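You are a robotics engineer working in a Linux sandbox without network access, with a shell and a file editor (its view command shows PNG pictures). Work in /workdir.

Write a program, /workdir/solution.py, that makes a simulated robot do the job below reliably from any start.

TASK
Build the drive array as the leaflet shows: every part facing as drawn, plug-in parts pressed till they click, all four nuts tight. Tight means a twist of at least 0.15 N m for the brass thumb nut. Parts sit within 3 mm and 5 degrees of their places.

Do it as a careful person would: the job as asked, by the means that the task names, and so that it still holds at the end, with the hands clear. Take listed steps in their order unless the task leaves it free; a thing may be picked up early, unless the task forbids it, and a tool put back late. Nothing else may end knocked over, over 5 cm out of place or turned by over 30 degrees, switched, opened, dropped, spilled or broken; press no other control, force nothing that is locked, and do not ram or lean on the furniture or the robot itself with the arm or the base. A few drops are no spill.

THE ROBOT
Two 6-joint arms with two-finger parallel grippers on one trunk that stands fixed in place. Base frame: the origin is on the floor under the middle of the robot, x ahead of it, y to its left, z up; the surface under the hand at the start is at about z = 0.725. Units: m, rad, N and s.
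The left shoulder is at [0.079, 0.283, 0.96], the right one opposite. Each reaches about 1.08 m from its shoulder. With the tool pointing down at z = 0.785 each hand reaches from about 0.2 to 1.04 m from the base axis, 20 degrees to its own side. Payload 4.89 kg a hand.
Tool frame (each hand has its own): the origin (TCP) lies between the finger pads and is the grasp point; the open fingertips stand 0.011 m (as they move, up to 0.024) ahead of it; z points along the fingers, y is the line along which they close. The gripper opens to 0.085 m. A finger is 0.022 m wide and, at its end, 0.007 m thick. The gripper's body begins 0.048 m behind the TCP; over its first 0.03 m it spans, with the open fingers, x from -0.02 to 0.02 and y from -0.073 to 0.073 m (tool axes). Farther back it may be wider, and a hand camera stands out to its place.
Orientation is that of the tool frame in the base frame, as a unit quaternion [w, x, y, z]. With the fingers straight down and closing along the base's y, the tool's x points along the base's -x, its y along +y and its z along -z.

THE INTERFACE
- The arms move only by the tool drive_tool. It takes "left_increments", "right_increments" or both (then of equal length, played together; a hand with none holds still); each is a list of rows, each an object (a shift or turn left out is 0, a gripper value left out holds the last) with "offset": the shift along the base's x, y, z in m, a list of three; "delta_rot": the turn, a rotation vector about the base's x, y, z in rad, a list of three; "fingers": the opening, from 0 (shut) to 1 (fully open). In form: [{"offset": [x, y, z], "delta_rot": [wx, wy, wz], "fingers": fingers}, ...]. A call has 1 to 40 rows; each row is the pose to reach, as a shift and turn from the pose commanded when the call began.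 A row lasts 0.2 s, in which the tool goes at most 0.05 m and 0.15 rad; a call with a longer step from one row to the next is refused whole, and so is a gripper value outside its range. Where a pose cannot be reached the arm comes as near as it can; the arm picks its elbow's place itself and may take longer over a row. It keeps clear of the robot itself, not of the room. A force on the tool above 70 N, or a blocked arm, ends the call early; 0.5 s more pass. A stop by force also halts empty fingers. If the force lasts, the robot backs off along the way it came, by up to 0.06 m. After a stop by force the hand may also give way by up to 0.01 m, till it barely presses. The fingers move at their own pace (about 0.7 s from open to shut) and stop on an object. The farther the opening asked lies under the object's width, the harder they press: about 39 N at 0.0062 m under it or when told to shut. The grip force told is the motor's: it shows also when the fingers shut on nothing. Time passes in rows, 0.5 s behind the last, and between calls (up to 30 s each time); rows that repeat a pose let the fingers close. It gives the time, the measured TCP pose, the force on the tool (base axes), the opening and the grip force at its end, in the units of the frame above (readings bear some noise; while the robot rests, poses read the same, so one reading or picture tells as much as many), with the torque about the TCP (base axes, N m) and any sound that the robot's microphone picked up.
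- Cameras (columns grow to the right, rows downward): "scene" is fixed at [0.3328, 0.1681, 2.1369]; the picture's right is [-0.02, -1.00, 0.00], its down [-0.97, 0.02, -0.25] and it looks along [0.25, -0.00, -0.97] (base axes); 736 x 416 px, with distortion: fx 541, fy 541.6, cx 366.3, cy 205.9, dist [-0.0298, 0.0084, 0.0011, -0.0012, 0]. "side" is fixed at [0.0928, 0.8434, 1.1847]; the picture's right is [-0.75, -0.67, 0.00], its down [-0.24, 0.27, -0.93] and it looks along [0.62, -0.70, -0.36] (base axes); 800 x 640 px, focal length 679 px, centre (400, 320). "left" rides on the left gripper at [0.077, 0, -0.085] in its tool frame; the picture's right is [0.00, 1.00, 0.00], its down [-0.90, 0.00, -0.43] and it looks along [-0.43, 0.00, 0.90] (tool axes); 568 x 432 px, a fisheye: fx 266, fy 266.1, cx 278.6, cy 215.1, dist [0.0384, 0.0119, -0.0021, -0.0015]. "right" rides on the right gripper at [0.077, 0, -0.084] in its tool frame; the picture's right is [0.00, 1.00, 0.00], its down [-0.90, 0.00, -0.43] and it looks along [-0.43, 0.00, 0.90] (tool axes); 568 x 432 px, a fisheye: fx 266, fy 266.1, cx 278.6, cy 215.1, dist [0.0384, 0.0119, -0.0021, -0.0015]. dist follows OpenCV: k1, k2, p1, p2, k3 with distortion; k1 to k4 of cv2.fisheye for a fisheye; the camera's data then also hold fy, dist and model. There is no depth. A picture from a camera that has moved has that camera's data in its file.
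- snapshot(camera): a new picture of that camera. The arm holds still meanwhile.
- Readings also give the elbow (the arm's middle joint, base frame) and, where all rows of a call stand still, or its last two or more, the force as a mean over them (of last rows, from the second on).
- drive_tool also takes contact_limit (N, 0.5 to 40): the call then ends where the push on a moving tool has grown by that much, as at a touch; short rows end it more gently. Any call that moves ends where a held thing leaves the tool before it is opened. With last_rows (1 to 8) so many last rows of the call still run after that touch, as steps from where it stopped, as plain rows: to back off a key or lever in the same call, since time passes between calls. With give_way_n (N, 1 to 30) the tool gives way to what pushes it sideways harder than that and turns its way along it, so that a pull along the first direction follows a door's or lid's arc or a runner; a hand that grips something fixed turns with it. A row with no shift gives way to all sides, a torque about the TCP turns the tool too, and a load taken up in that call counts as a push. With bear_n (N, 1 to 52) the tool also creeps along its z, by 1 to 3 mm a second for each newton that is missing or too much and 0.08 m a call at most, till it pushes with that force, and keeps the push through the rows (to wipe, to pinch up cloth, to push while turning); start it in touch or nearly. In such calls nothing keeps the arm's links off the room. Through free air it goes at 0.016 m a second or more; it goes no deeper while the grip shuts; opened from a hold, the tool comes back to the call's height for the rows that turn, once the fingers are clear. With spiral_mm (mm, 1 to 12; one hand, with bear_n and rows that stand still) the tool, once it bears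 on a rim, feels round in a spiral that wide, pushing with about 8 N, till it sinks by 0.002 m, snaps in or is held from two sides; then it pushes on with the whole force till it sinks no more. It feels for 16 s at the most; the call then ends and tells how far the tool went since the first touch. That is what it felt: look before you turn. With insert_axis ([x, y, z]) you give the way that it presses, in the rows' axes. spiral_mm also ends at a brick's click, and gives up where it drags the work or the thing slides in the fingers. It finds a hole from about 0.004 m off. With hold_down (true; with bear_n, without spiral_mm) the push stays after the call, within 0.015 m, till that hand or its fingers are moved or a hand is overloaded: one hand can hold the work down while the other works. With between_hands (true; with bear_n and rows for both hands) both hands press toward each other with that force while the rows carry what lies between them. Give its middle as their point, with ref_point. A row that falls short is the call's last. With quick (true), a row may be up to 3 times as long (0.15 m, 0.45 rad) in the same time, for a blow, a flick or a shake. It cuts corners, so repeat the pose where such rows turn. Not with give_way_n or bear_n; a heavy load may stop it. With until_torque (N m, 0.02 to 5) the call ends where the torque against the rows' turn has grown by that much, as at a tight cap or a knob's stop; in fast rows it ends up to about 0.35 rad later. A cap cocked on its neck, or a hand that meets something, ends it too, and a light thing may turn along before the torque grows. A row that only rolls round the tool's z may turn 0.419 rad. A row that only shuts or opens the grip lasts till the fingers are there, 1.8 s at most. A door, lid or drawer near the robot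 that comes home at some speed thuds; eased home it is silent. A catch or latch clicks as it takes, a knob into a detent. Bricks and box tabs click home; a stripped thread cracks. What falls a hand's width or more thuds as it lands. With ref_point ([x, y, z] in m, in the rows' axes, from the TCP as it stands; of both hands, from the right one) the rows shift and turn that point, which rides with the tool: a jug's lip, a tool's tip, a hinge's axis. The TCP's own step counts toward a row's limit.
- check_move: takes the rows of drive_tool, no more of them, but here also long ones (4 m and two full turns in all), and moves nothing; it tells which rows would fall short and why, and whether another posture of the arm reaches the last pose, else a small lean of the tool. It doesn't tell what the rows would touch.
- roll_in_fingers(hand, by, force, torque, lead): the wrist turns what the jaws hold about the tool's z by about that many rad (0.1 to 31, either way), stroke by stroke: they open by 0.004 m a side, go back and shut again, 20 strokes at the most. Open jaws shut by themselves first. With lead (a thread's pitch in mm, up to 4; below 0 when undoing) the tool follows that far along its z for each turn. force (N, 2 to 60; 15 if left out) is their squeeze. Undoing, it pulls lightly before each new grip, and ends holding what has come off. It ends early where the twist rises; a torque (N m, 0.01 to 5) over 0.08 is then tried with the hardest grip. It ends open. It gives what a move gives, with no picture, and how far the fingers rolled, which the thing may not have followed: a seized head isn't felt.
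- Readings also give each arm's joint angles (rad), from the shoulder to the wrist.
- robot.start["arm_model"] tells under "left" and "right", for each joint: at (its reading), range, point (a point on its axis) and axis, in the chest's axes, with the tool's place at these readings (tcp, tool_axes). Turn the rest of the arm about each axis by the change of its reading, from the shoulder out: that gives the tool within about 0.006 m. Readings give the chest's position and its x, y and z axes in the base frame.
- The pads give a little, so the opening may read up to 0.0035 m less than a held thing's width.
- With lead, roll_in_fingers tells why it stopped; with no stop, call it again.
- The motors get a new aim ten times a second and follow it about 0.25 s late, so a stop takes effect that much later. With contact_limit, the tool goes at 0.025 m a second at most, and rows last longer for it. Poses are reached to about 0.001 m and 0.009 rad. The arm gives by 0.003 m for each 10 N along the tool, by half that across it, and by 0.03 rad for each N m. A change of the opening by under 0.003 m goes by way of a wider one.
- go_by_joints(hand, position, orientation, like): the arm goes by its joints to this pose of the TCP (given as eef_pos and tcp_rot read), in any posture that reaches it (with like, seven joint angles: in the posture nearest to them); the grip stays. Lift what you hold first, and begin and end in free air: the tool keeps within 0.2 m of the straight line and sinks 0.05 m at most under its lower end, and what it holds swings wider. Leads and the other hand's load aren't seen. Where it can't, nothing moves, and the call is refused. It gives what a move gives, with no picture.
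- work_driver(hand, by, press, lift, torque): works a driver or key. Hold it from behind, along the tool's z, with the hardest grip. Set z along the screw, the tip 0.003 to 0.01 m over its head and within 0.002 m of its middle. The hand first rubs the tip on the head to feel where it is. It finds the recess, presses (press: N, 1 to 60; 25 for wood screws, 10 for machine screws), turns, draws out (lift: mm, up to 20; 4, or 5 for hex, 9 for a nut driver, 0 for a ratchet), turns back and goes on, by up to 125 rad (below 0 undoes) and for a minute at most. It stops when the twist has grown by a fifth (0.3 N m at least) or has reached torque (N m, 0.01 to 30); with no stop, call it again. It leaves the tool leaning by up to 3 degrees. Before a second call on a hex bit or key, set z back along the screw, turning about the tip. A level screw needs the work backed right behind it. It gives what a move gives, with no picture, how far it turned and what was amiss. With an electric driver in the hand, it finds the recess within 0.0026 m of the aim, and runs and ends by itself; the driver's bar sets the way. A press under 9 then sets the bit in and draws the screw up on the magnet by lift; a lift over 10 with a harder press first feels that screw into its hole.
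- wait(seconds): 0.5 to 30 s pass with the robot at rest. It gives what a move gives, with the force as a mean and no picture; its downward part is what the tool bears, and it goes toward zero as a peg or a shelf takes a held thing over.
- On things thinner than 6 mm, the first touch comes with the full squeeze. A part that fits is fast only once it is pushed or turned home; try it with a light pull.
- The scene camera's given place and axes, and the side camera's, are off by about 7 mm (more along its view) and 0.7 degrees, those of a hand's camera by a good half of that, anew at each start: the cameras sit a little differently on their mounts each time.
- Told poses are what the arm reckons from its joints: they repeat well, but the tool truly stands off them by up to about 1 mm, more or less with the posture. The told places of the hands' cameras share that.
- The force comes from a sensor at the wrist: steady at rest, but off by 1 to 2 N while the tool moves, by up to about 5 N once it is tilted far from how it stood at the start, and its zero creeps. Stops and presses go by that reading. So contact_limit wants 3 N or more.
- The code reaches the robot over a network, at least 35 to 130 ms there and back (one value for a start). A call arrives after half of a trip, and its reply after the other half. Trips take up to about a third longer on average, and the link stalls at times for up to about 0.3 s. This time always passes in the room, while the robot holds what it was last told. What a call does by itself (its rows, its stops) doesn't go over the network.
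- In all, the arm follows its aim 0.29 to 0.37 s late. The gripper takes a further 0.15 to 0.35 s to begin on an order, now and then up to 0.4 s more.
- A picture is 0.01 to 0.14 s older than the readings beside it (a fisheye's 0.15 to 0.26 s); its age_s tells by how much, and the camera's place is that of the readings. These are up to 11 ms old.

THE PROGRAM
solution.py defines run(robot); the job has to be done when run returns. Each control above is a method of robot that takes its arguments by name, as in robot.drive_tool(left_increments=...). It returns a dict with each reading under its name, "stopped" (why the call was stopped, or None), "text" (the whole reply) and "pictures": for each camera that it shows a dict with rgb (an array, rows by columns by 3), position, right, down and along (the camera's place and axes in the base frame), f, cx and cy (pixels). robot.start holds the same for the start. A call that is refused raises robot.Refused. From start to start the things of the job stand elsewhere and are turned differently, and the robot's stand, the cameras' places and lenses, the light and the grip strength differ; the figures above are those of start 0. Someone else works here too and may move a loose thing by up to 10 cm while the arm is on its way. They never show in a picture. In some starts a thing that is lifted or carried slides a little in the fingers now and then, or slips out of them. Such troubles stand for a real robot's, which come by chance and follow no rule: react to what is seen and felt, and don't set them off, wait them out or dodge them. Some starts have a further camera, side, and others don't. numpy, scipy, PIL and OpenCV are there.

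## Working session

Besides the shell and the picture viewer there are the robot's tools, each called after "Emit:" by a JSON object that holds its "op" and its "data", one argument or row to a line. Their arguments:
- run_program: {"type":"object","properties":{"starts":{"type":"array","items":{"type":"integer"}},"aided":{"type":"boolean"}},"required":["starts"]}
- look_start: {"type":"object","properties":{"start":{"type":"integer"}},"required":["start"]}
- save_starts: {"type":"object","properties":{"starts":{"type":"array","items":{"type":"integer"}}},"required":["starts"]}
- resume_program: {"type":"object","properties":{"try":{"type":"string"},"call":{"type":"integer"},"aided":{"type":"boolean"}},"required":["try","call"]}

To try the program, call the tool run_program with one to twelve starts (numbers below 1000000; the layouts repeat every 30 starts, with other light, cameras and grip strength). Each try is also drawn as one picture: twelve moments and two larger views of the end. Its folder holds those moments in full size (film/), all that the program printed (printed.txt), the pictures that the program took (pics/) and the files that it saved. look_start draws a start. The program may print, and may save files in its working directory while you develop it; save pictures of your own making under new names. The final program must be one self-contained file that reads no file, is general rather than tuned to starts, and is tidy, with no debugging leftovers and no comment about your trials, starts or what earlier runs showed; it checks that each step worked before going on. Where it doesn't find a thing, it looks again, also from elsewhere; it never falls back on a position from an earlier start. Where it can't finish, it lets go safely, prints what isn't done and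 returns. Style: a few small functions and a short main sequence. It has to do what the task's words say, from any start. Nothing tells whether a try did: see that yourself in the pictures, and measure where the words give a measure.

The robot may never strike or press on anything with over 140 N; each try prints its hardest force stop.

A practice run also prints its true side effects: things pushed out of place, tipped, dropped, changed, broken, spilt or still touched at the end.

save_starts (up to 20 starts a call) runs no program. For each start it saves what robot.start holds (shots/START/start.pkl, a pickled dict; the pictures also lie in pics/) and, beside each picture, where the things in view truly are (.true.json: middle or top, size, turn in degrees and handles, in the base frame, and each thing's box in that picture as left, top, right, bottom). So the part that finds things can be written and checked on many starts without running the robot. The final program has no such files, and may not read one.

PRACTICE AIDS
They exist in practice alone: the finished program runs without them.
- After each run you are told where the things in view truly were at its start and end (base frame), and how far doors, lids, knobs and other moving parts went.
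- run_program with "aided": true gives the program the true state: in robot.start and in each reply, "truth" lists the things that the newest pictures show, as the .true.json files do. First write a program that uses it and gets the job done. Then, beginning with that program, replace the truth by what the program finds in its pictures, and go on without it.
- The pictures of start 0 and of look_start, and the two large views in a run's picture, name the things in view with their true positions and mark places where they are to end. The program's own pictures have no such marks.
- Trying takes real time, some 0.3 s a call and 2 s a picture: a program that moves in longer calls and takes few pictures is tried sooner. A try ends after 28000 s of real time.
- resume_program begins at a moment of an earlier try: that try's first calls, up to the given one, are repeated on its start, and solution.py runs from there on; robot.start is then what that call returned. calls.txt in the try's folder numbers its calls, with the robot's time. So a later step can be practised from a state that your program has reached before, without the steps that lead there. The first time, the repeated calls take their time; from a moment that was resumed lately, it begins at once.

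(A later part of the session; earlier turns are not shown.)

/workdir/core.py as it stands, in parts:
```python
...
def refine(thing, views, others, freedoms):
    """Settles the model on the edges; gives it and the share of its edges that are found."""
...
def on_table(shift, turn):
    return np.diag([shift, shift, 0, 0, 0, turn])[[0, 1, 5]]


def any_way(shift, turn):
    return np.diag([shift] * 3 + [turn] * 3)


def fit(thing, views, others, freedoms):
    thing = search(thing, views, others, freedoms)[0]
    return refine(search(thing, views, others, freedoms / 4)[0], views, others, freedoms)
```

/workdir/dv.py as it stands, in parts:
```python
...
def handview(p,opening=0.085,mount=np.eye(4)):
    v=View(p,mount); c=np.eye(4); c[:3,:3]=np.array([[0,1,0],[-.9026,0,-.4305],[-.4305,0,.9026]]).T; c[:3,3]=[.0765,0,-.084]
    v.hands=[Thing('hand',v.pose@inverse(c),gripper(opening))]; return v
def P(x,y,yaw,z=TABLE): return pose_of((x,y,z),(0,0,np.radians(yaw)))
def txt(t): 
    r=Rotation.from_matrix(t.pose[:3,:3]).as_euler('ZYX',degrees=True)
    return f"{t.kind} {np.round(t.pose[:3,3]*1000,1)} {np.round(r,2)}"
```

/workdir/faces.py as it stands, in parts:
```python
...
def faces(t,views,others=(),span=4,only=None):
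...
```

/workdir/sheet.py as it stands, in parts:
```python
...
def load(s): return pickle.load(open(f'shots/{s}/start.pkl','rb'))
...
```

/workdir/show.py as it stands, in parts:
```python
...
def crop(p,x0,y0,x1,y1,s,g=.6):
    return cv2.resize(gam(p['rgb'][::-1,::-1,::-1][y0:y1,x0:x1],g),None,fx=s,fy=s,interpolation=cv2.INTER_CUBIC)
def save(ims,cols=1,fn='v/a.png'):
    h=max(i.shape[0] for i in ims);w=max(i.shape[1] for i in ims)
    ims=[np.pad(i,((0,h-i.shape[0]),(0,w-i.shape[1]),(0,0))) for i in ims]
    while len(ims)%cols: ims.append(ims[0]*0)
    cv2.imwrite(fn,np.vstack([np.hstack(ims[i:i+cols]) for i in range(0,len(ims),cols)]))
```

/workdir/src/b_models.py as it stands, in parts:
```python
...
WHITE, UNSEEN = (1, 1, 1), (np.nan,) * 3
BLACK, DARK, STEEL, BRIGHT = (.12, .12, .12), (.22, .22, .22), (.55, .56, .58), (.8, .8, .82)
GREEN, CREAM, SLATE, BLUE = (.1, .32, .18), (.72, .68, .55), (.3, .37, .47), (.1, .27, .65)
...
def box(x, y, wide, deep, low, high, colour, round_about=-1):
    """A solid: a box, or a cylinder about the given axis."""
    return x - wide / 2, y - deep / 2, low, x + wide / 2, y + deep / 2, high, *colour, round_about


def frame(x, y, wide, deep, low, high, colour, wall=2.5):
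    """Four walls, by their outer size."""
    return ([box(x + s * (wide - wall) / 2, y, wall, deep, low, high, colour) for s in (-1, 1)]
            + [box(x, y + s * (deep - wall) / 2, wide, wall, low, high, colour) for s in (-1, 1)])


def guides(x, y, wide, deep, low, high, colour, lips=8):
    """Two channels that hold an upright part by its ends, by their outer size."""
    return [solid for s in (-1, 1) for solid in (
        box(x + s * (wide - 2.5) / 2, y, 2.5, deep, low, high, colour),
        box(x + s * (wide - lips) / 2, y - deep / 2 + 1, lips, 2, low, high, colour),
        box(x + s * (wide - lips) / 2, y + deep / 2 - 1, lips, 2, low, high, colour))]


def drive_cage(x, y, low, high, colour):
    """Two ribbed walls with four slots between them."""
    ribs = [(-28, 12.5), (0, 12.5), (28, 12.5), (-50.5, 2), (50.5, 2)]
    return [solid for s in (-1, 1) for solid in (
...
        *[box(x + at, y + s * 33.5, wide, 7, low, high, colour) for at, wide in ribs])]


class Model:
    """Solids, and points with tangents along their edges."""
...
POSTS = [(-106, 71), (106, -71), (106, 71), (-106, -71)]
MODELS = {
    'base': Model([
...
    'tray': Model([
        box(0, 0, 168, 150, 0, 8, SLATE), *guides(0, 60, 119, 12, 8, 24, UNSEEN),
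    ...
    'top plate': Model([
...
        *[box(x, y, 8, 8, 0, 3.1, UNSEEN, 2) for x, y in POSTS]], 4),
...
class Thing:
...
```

View /workdir/v/a.png

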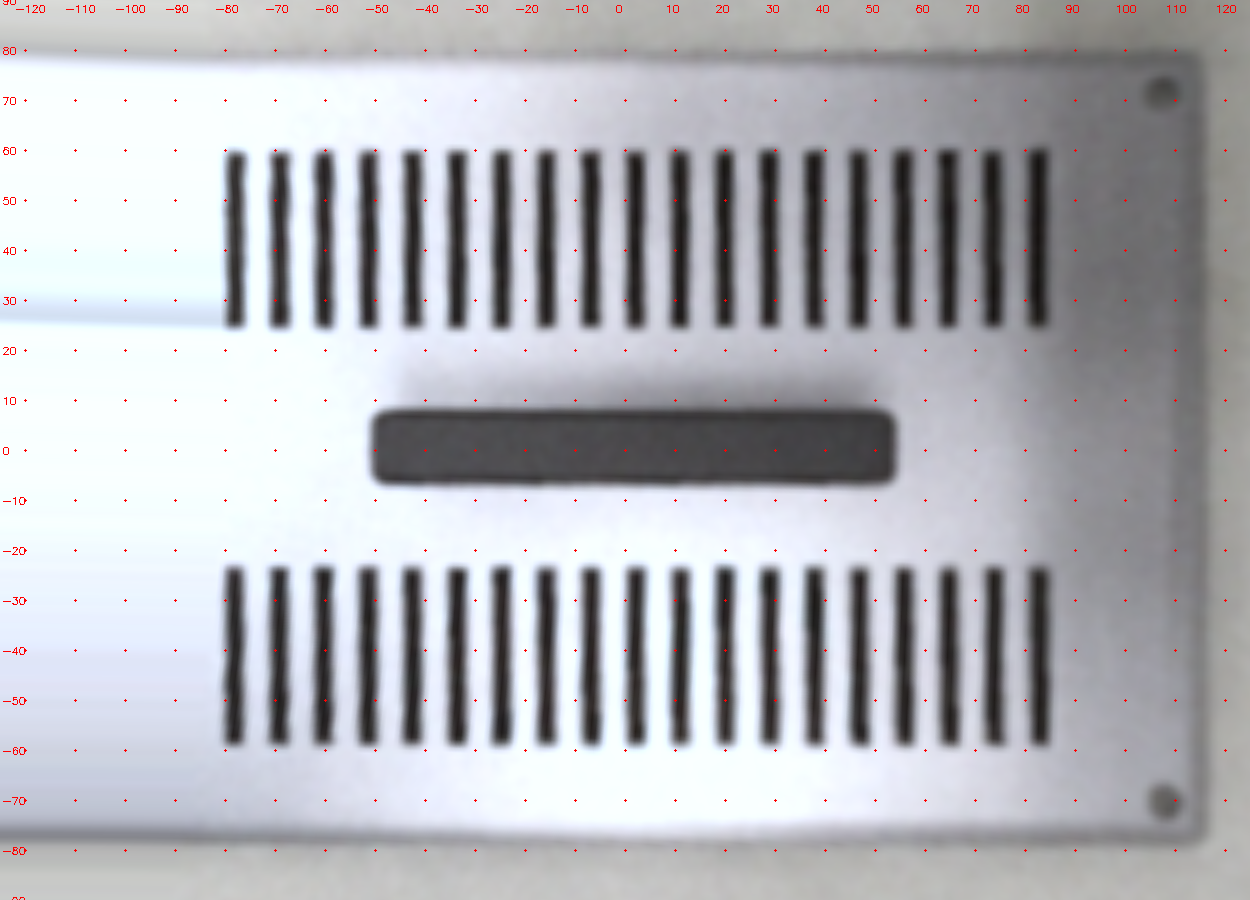

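```bash
cd /workdir; ls src runs; python3 - <<'E'
import re
s=open('src/b_models.py').read()
a=s.index("    'base': Model(["); b=s.index("    'tray': Model([")
s=s[:a]+"""    'base': Model([
        box(0, 0, 231, 161, 3, 21.5, DARK), box(0, 0, 229.5, 159.5, 21, 22.6, GREEN),
        box(66.2, 28, 30, 30, 22, 26, BRIGHT),
        *frame(66.1, 28, 44.6, 44.6, 22, 31.5, BLACK, 2), *frame(66.1, 64.1, 55.3, 23.7, 22, 32.5, BLACK),
        *[solid for y in (-5.2, -26.2) for solid in (
            box(64, y, 72, 8.5, 22, 32.5, CREAM), *guides(64, y, 74.5, 10, 22, 42.5, CREAM, 6))],
        box(64, -47.2, 48, 6.4, 22, 32.5, BLACK), *guides(64, -47.3, 76, 7.7, 22, 50.5, BLACK, 6),
        *frame(64, -69.6, 17.4, 10, 22, 35.5, BRIGHT, 2),
        *guides(-65, 50, 67, 21.6, 22, 51.5, BLACK), *guides(3, 50, 67, 21.6, 22, 51.5, BLACK),
        *guides(-38.2, -66.1, 119, 13, 22, 51.5, BLACK), *drive_cage(-40.2, -12, 22, 67, STEEL),
        *[box(x, -12, 9.8, 48.6, 22, 26.5, BLACK) for x in (-82, -54, -26, 2)],
        *[box(x, y, 11, 11, 22, 138, UNSEEN, 2) for x, y in POSTS],
        *[box(x, y, 6, 6, 138, 149, UNSEEN, 2) for x, y in POSTS]], 3),
"""+s[b:]
s=s.replace("box(x, y + s * 37.6, 103, 2,","box(x, y + s * 37.8, 103, 2,")
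s=s.replace("box(0, 0, 92, 12, 20, 28, BLACK)","box(0, 0, 90, 12, 20, 28, BLACK)").replace("for x in (-41, 41)],\n        *[box(x, y, 3.5, 34, 2, 3.1, BLACK) for x in np.linspace(-80, 80, 21) for y in (-41, 41)]","for x in (-40, 40)],\n        *[box(x, y, 4, 36, 2, 3.1, BLACK) for x in range(-81, 82, 9) for y in (-42, 42)]")
open('src/b_models.py','w').write(s)
E
cat src/[a-y]_*.py > core.py; cat > t2.py <<'E'
from faces import *
C,h=pickle.load(open('cal24.pkl','rb')); P24=pickle.load(open('runs/004_start24/pics.pkl','rb'))
V=[handview(p) for k,p in C.items() if k!='b24']
b=Thing('base',P(.815,.249,-90)); b,q=refine(b,V,[],any_way(.005,.02)); print(txt(b),q)
t,q=fit(Thing('top plate',P(.818,.479,3,.723)),V,[b],on_table(.005,.03)); t,q=refine(t,V,[b],any_way(.005,.02)); print(txt(t),q); faces(t,V,[b],only=[0,1,2,3,4,5,22,23,40,41])
t,q=fit(Thing('tray',P(.84,0,-90,.723)),V,[b],on_table(.005,.03)); faces(t,V,[b],only=[0])
show.save([show.crop(P24['f0.75'],120,30,450,230,2.1),show.crop(P24['b21'],120,30,450,230,2.1),show.crop(P24['f0.25'],120,30,450,230,2.1),show.crop(C['b20'],120,30,450,230,2.1)],2)
E
python3 t2.py
```

```text
runs:
003_start0
004_start24
005_start9

src:
a_head.py
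b_models.py
c_vision.py
base [814.8 249.  722.6] [-9.009e+01 -3.000e-02 -1.000e-01] 0.7625870069605568
top plate [818.6 478.9 722.5] [ 2.86 -0.2   0.14] 0.9285530546623795
0 x-115.0(-0.5) x115.0(+0.7) y-80.0(-1.0) y80.0(+1.6) z0.0(+0.2) z3.0(-1.1)
1 x-45.0(-1.7) x45.0 y-6.0 y6.0 z20.0 z28.0
2 x-45.0(-2.1) x-35.0(-1.3) y-6.0 y6.0 z3.0 z20.0
3 x35.0(+1.3) x45.0 y-6.0 y6.0 z3.0 z20.0
4 x-83.0(-0.3) x-79.0(-0.4) y-60.0 y-24.0 z2.0 z3.1(+0.1)
5 x-83.0(-0.3) x-79.0(-0.3) y24.0 y60.0 z2.0 z3.1(-0.1)
22 x-2.0(+0.2) x2.0(+0.0) y-60.0 y-24.0 z2.0 z3.1
23 x-2.0(+0.1) x2.0(+0.0) y24.0 y60.0 z2.0 z3.1
40 x79.0(+0.4) x83.0(+0.3) y-60.0 y-24.0 z2.0 z3.1
41 x79.0(+0.2) x83.0(+0.4) y24.0 y60.0 z2.0 z3.1
0 x-84.0(-0.3) x84.0 y-75.0(-0.2) y75.0(+0.8) z0.0(+0.4) z8.0(-1.0)
```

View /workdir/v/a.png

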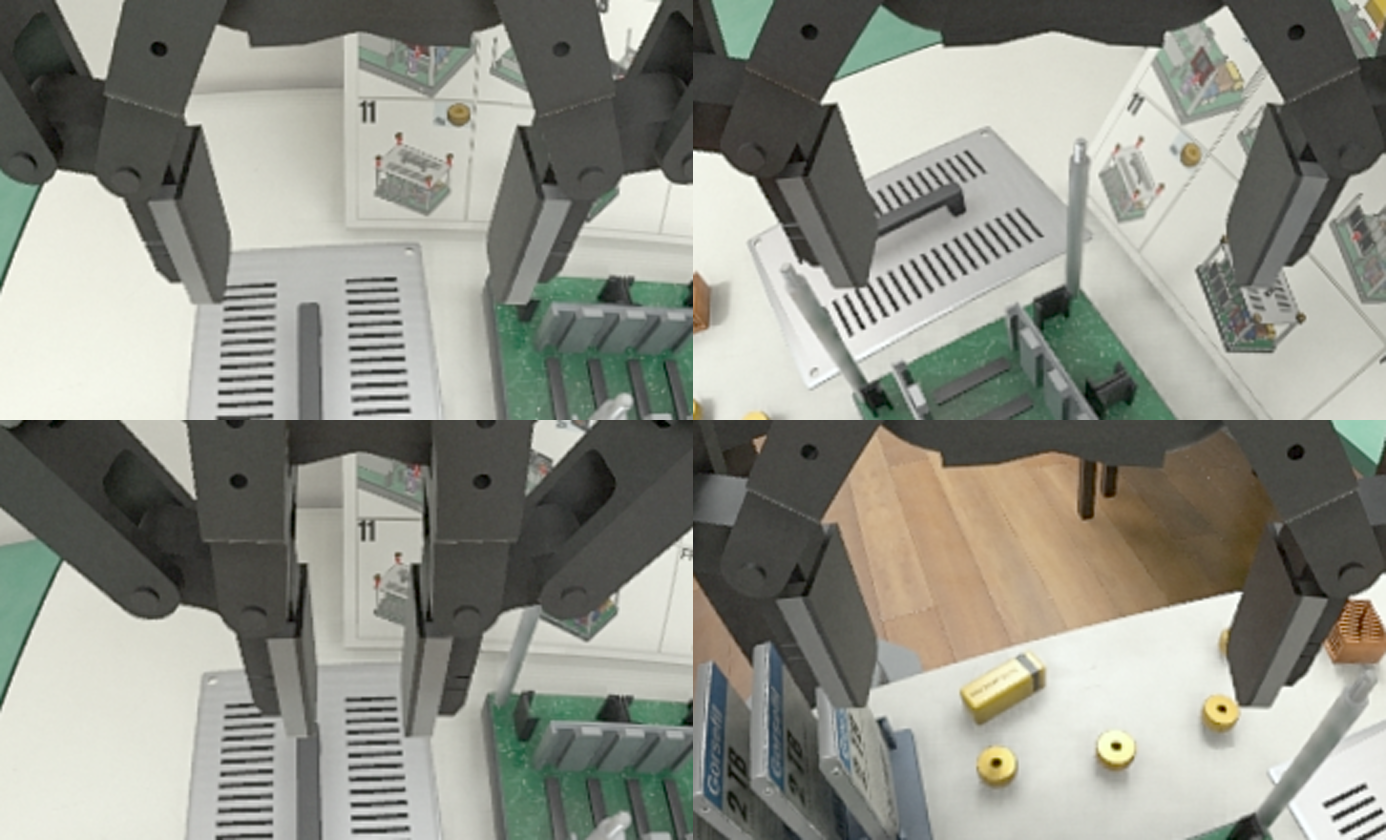

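```bash
cd /workdir; ls; cat build.sh; cat src/a_head.py; cat src/b_models.py
```

```text
ba.py
base_dev.py
build.sh
cal24.pkl
cal9.pkl
core.py
dv.py
faces.py
geo.py
leaf.py
lf.py
m1.py
m2.py
m3.py
ortho.py
pics
runs
sheet.py
shots
show.py
solution.py
src
start0
sweep.pkl
sweep.py
t1.py
t2.py
tr.py
v
#!/bin/bash
cd /workdir; cat src/[a-y]_*.py > core.py; cat core.py ${1:-src/z_main.py} > solution.py
"""Builds the drive array as its leaflet shows.

Every thing is a small model of coloured solids. The models are fitted to the edges in the
pictures to find the things, and the same models keep the hands clear of them. The kit's own
axes: x to the right, y to the back, z up, with the origin in the middle of the underside.
"""
import itertools

import cv2
import numpy as np
from scipy.spatial.transform import Rotation

MM = 0.001
TABLE = 0.725
X, Y, Z = np.eye(3)


class Trouble(Exception):
    """A step did not work."""


# ---------------------------------------------------------------- poses

def pose_of(place=(0, 0, 0), turn=(0, 0, 0)):
    pose = np.eye(4)
    pose[:3, :3] = Rotation.from_rotvec(turn).as_matrix()
    pose[:3, 3] = place
    return pose


def shifted(pose, shift):
    return pose_of(shift) @ pose


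def turned(pose, turn):
    """The pose turned about its own origin, by a rotation vector in the room's axes."""
    return pose_of(pose[:3, 3], turn) @ shifted(pose, -pose[:3, 3])


def carry(pose, points):
    return np.asarray(points) @ pose[:3, :3].T + pose[:3, 3]


def turn_between(start, end):
    return Rotation.from_matrix(end[:3, :3] @ start[:3, :3].T).as_rotvec()


def yaw_of(pose):
    return np.arctan2(pose[1, 0], pose[0, 0])


def unit(vectors):
    return vectors / (np.linalg.norm(vectors, axis=-1, keepdims=True) + 1e-12)


inverse = np.linalg.inv
length = np.linalg.norm


# ---------------------------------------------------------------- models (sizes in mm)

# Colours as shares of the table's white. UNSEEN solids hide things and are kept clear of,
# but their looks are not relied on.
WHITE, UNSEEN = (1, 1, 1), (np.nan,) * 3
BLACK, DARK, STEEL, BRIGHT = (.12, .12, .12), (.22, .22, .22), (.55, .56, .58), (.8, .8, .82)
GREEN, CREAM, SLATE, BLUE = (.1, .32, .18), (.72, .68, .55), (.3, .37, .47), (.1, .27, .65)
YELLOW, BRASS, COPPER, ORANGE = (.95, .75, .1), (.7, .5, .12), (.55, .25, .12), (.75, .35, .12)
PURPLE, RED = (.45, .17, .65), (.55, .12, .12)


def box(x, y, wide, deep, low, high, colour, round_about=-1):
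    """A solid: a box, or a cylinder about the given axis."""
    return x - wide / 2, y - deep / 2, low, x + wide / 2, y + deep / 2, high, *colour, round_about


def frame(x, y, wide, deep, low, high, colour, wall=2.5):
    """Four walls, by their outer size."""
    return ([box(x + s * (wide - wall) / 2, y, wall, deep, low, high, colour) for s in (-1, 1)]
            + [box(x, y + s * (deep - wall) / 2, wide, wall, low, high, colour) for s in (-1, 1)])


def guides(x, y, wide, deep, low, high, colour, lips=8):
    """Two channels that hold an upright part by its ends, by their outer size."""
    return [solid for s in (-1, 1) for solid in (
        box(x + s * (wide - 2.5) / 2, y, 2.5, deep, low, high, colour),
        box(x + s * (wide - lips) / 2, y - deep / 2 + 1, lips, 2, low, high, colour),
        box(x + s * (wide - lips) / 2, y + deep / 2 - 1, lips, 2, low, high, colour))]


def drive_cage(x, y, low, high, colour):
    """Two ribbed walls with four slots between them."""
    ribs = [(-28, 12.5), (0, 12.5), (28, 12.5), (-50.5, 2), (50.5, 2)]
    return [solid for s in (-1, 1) for solid in (
        box(x, y + s * 37.8, 103, 2, low, high, colour),
        *[box(x + at, y + s * 33.5, wide, 7, low, high, colour) for at, wide in ribs])]


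class Model:
    """Solids, and points with tangents along their edges."""

    def __init__(self, solids, spacing=2.0):
        rows = np.array(solids, float)
        self.low, self.high = rows[:, :3] * MM, rows[:, 3:6] * MM
        self.colour, self.round = rows[:, 6:9], rows[:, 9].astype(int)
        self.middles, self.halves = (self.low + self.high) / 2, (self.high - self.low) / 2
        self.middle = (self.low.min(0) + self.high.max(0)) / 2
        self.size = self.high.max(0) - self.low.min(0)
        self.radius = length(self.size) / 2
        if spacing:
            seen = np.flatnonzero(np.isfinite(self.colour[:, 0]))
            self.points, self.tangents = np.hsplit(
                np.vstack([self.edges(i, spacing * MM) for i in seen]), 2)

    def edges(self, i, spacing):
        middle, half, rows = self.middles[i], self.halves[i], []
        for axis in range(3):
            a, b, c = np.roll(np.diag(half), -axis, axis=0)
            if self.round[i] < 0:
                count = int(2 * half[axis] / spacing)
                rows += [[*(middle + a * (2 * k + 1 - count) / count + b * s + c * t), *unit(a)]
                         for k in range(count) for s in (-1, 1) for t in (-1, 1)]
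            elif self.round[i] == axis:
                for t in np.linspace(0, 2 * np.pi, max(12, int(7 * length(b) / spacing)), False):
                    rows += [[*(middle + a * s + b * np.cos(t) + c * np.sin(t)),
                              *unit(c * np.cos(t) - b * np.sin(t))] for s in (-1, 1)]
        return np.reshape(rows, (-1, 6))


POSTS = [(-106, 71), (106, -71), (106, 71), (-106, -71)]
MODELS = {
    'base': Model([
        box(0, 0, 231, 161, 3, 21.5, DARK), box(0, 0, 229.5, 159.5, 21, 22.6, GREEN),
        box(66.2, 28, 30, 30, 22, 26, BRIGHT),
        *frame(66.1, 28, 44.6, 44.6, 22, 31.5, BLACK, 2), *frame(66.1, 64.1, 55.3, 23.7, 22, 32.5, BLACK),
        *[solid for y in (-5.2, -26.2) for solid in (
            box(64, y, 72, 8.5, 22, 32.5, CREAM), *guides(64, y, 74.5, 10, 22, 42.5, CREAM, 6))],
        box(64, -47.2, 48, 6.4, 22, 32.5, BLACK), *guides(64, -47.3, 76, 7.7, 22, 50.5, BLACK, 6),
        *frame(64, -69.6, 17.4, 10, 22, 35.5, BRIGHT, 2),
        *guides(-65, 50, 67, 21.6, 22, 51.5, BLACK), *guides(3, 50, 67, 21.6, 22, 51.5, BLACK),
        *guides(-38.2, -66.1, 119, 13, 22, 51.5, BLACK), *drive_cage(-40.2, -12, 22, 67, STEEL),
        *[box(x, -12, 9.8, 48.6, 22, 26.5, BLACK) for x in (-82, -54, -26, 2)],
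        *[box(x, y, 11, 11, 22, 138, UNSEEN, 2) for x, y in POSTS],
        *[box(x, y, 6, 6, 138, 149, UNSEEN, 2) for x, y in POSTS]], 3),
    'tray': Model([
        box(0, 0, 168, 150, 0, 8, SLATE), *guides(0, 60, 119, 12, 8, 24, UNSEEN),
        *[solid for x in (-41, 41) for solid in guides(x, 22, 71, 21, 8, 24, UNSEEN)],
        *[solid for x in (-41, 41) for solid in guides(x, -56, 75, 10, 8, 20, UNSEEN)],
        *guides(-38, -20, 76, 8, 8, 24, UNSEEN), *frame(42, -20, 18, 11, 8, 18, UNSEEN)], 3),
    'rack': Model([box(0, 0, 124, 86, 0, 8, SLATE), *drive_cage(0, 0, 8, 30, UNSEEN)], 3),
    'battery': Model([box(0, 0, 50, 18, 0, 20, YELLOW), box(17.5, 0, 5, 18.4, 0, 20.2, BLACK)]),
    'memory module': Model([box(0, 0, 68, 4, 0, 30, BLUE)]),
    'heat sink': Model([box(0, 0, 40, 40, 0, 24, COPPER)]),
    'boot stick': Model([box(0, 0, 17, 8, 12, 41, PURPLE), box(0, 0, 12, 4.5, 0, 12, BRIGHT)], 1.5),
    'controller card': Model([box(0, 0, 70, 1.6, 0, 54, RED), box(-12, -4, 30, 7, 15, 47, UNSEEN)]),
    'fan': Model([box(0, 0, 60, 15, 0, 60, BLACK), box(0, 0, 50, 15.2, 5, 55, UNSEEN, 1)]),
    'dust filter': Model([box(0, 0, 112, 6, 0, 56, BRIGHT), box(0, 0, 104, 6.2, 4, 52, DARK)]),
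    'drive': Model([box(0, 0, 9.5, 70, 0, 100, STEEL), box(0, 0, 9.7, 66, 2, 98, UNSEEN)], 3),
    'top plate': Model([
        box(0, 0, 230, 160, 0, 3, STEEL), box(0, 0, 90, 12, 20, 28, BLACK),
        *[box(x, 0, 10, 12, 3, 20, BLACK) for x in (-40, 40)],
        *[box(x, y, 4, 36, 2, 3.1, BLACK) for x in range(-81, 82, 9) for y in (-42, 42)],
        *[box(x, y, 8, 8, 0, 3.1, UNSEEN, 2) for x, y in POSTS]], 4),
    'nut': Model([box(0, 0, 22, 22, 3, 14, BRASS, 2), box(0, 0, 6, 6, 0, 14.1, BLACK, 2)], 1.5),
}


def fingertip(opening):
    """How far the fingertips stand ahead of the TCP (m) at this opening (m)."""
    return np.sqrt(0.0575 ** 2 - (opening / 2 - 0.0057) ** 2) - 0.033


def gripper(opening):
    """The hand's solids in the tool frame."""
    pad, tip, swing = opening / 2 / MM, fingertip(opening) / MM, opening / 0.085
    solids = [box(0, 0, 40, 76, -100, -48, UNSEEN), box(-43, 0, 26, 30, -118, -80, UNSEEN),
              box(55, 0, 46, 10, -125, -102, UNSEEN), box(0, 0, 76, 44, -290, -98, UNSEEN),
              box(0, 0, 44, 76, -290, -98, UNSEEN), box(0, 0, 62, 62, -290, -98, UNSEEN)]
    for s in (-1, 1):
        solids += [box(0, s * (pad + 3.6), 22, 7.2, tip - 8, tip, UNSEEN),
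                   box(0, s * (pad + 6), 22, 12, tip - 38, tip - 8, UNSEEN),
                   box(0, s * (pad + 15), 30, 30, tip - 52, tip - 38, UNSEEN),
                   box(0, s * (25 + 12 * swing), 39, 50 + 24 * swing, -52, tip - 52, UNSEEN),
                   box(0, s * (31 + 6 * swing), 39, 62 + 12 * swing, -95, -52, UNSEEN)]
    return Model(solids, 0)


CAMERA_BOX = Model([box(82, 0, 38, 28, -115, -81, UNSEEN)], 0)


class Thing:
    def __init__(self, kind, pose, model=None):
        self.kind, self.pose, self.model = kind, pose, model or MODELS[kind]

    def at(self, pose):
        return Thing(self.kind, pose, self.model)

    @property
    def middle(self):
        return carry(self.pose, self.model.middle)


def cast(origin, rays, things):
    """How far each ray goes, and the colour that it meets."""
    depth, colour = np.full(len(rays), np.inf), np.ones((len(rays), 3))
    for thing in things:
        model, towards = thing.model, thing.middle - origin
        near = np.flatnonzero(length(np.cross(rays, towards), axis=1) < model.radius)
        if not near.size:
            continue
        start = carry(inverse(thing.pose), origin)
        way = (rays[near] @ thing.pose[:3, :3]).T[:, :, None] + 1e-12
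        a, b = (model.low - start).T[:, None] / way, (model.high - start).T[:, None] / way
        enter, leave = np.minimum(a, b).max(0), np.maximum(a, b).min(0)
        for i in np.flatnonzero(model.round >= 0):
            across = np.arange(3) != model.round[i]
            off, flat = (start - model.middles[i])[across], way[across, :, 0]
            square = (flat ** 2).sum(0)
            closest = -off @ flat / square
            chord = closest ** 2 - (off @ off - model.halves[i][across][0] ** 2) / square
            chord = np.sign(chord) * np.sqrt(abs(chord))
            enter[:, i] = np.maximum(enter[:, i], closest - chord)
            leave[:, i] = np.minimum(leave[:, i], closest + chord)
        enter[(enter > leave) | (enter < 0)] = np.inf
        first, reach = enter.argmin(1), enter.min(1)
        nearer = reach < depth[near]
        depth[near[nearer]], colour[near[nearer]] = reach[nearer], model.colour[first[nearer]]
    return depth, colour


def gap(thing, others, enough=0.02):
    """The least gap between a thing and the others (below 0 where they overlap)."""
    least, mine = enough, thing.pose[:3, :3].T
    for other in others:
        if length(thing.middle - other.middle) > thing.model.radius + other.model.radius + least:
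            continue
        theirs = other.pose[:3, :3].T
        crossed = np.cross(mine[:, None], theirs).reshape(9, 3)
        axes = np.vstack([mine, theirs, unit(crossed[length(crossed, axis=1) > 0.01])]).T
        apart = (carry(thing.pose, thing.model.middles) @ axes)[:, None] \
            - carry(other.pose, other.model.middles) @ axes
        spans = (thing.model.halves @ abs(mine @ axes))[:, None] \
            + other.model.halves @ abs(theirs @ axes)
        least = min(least, (abs(apart) - spans).max(2).min())
    return least
```

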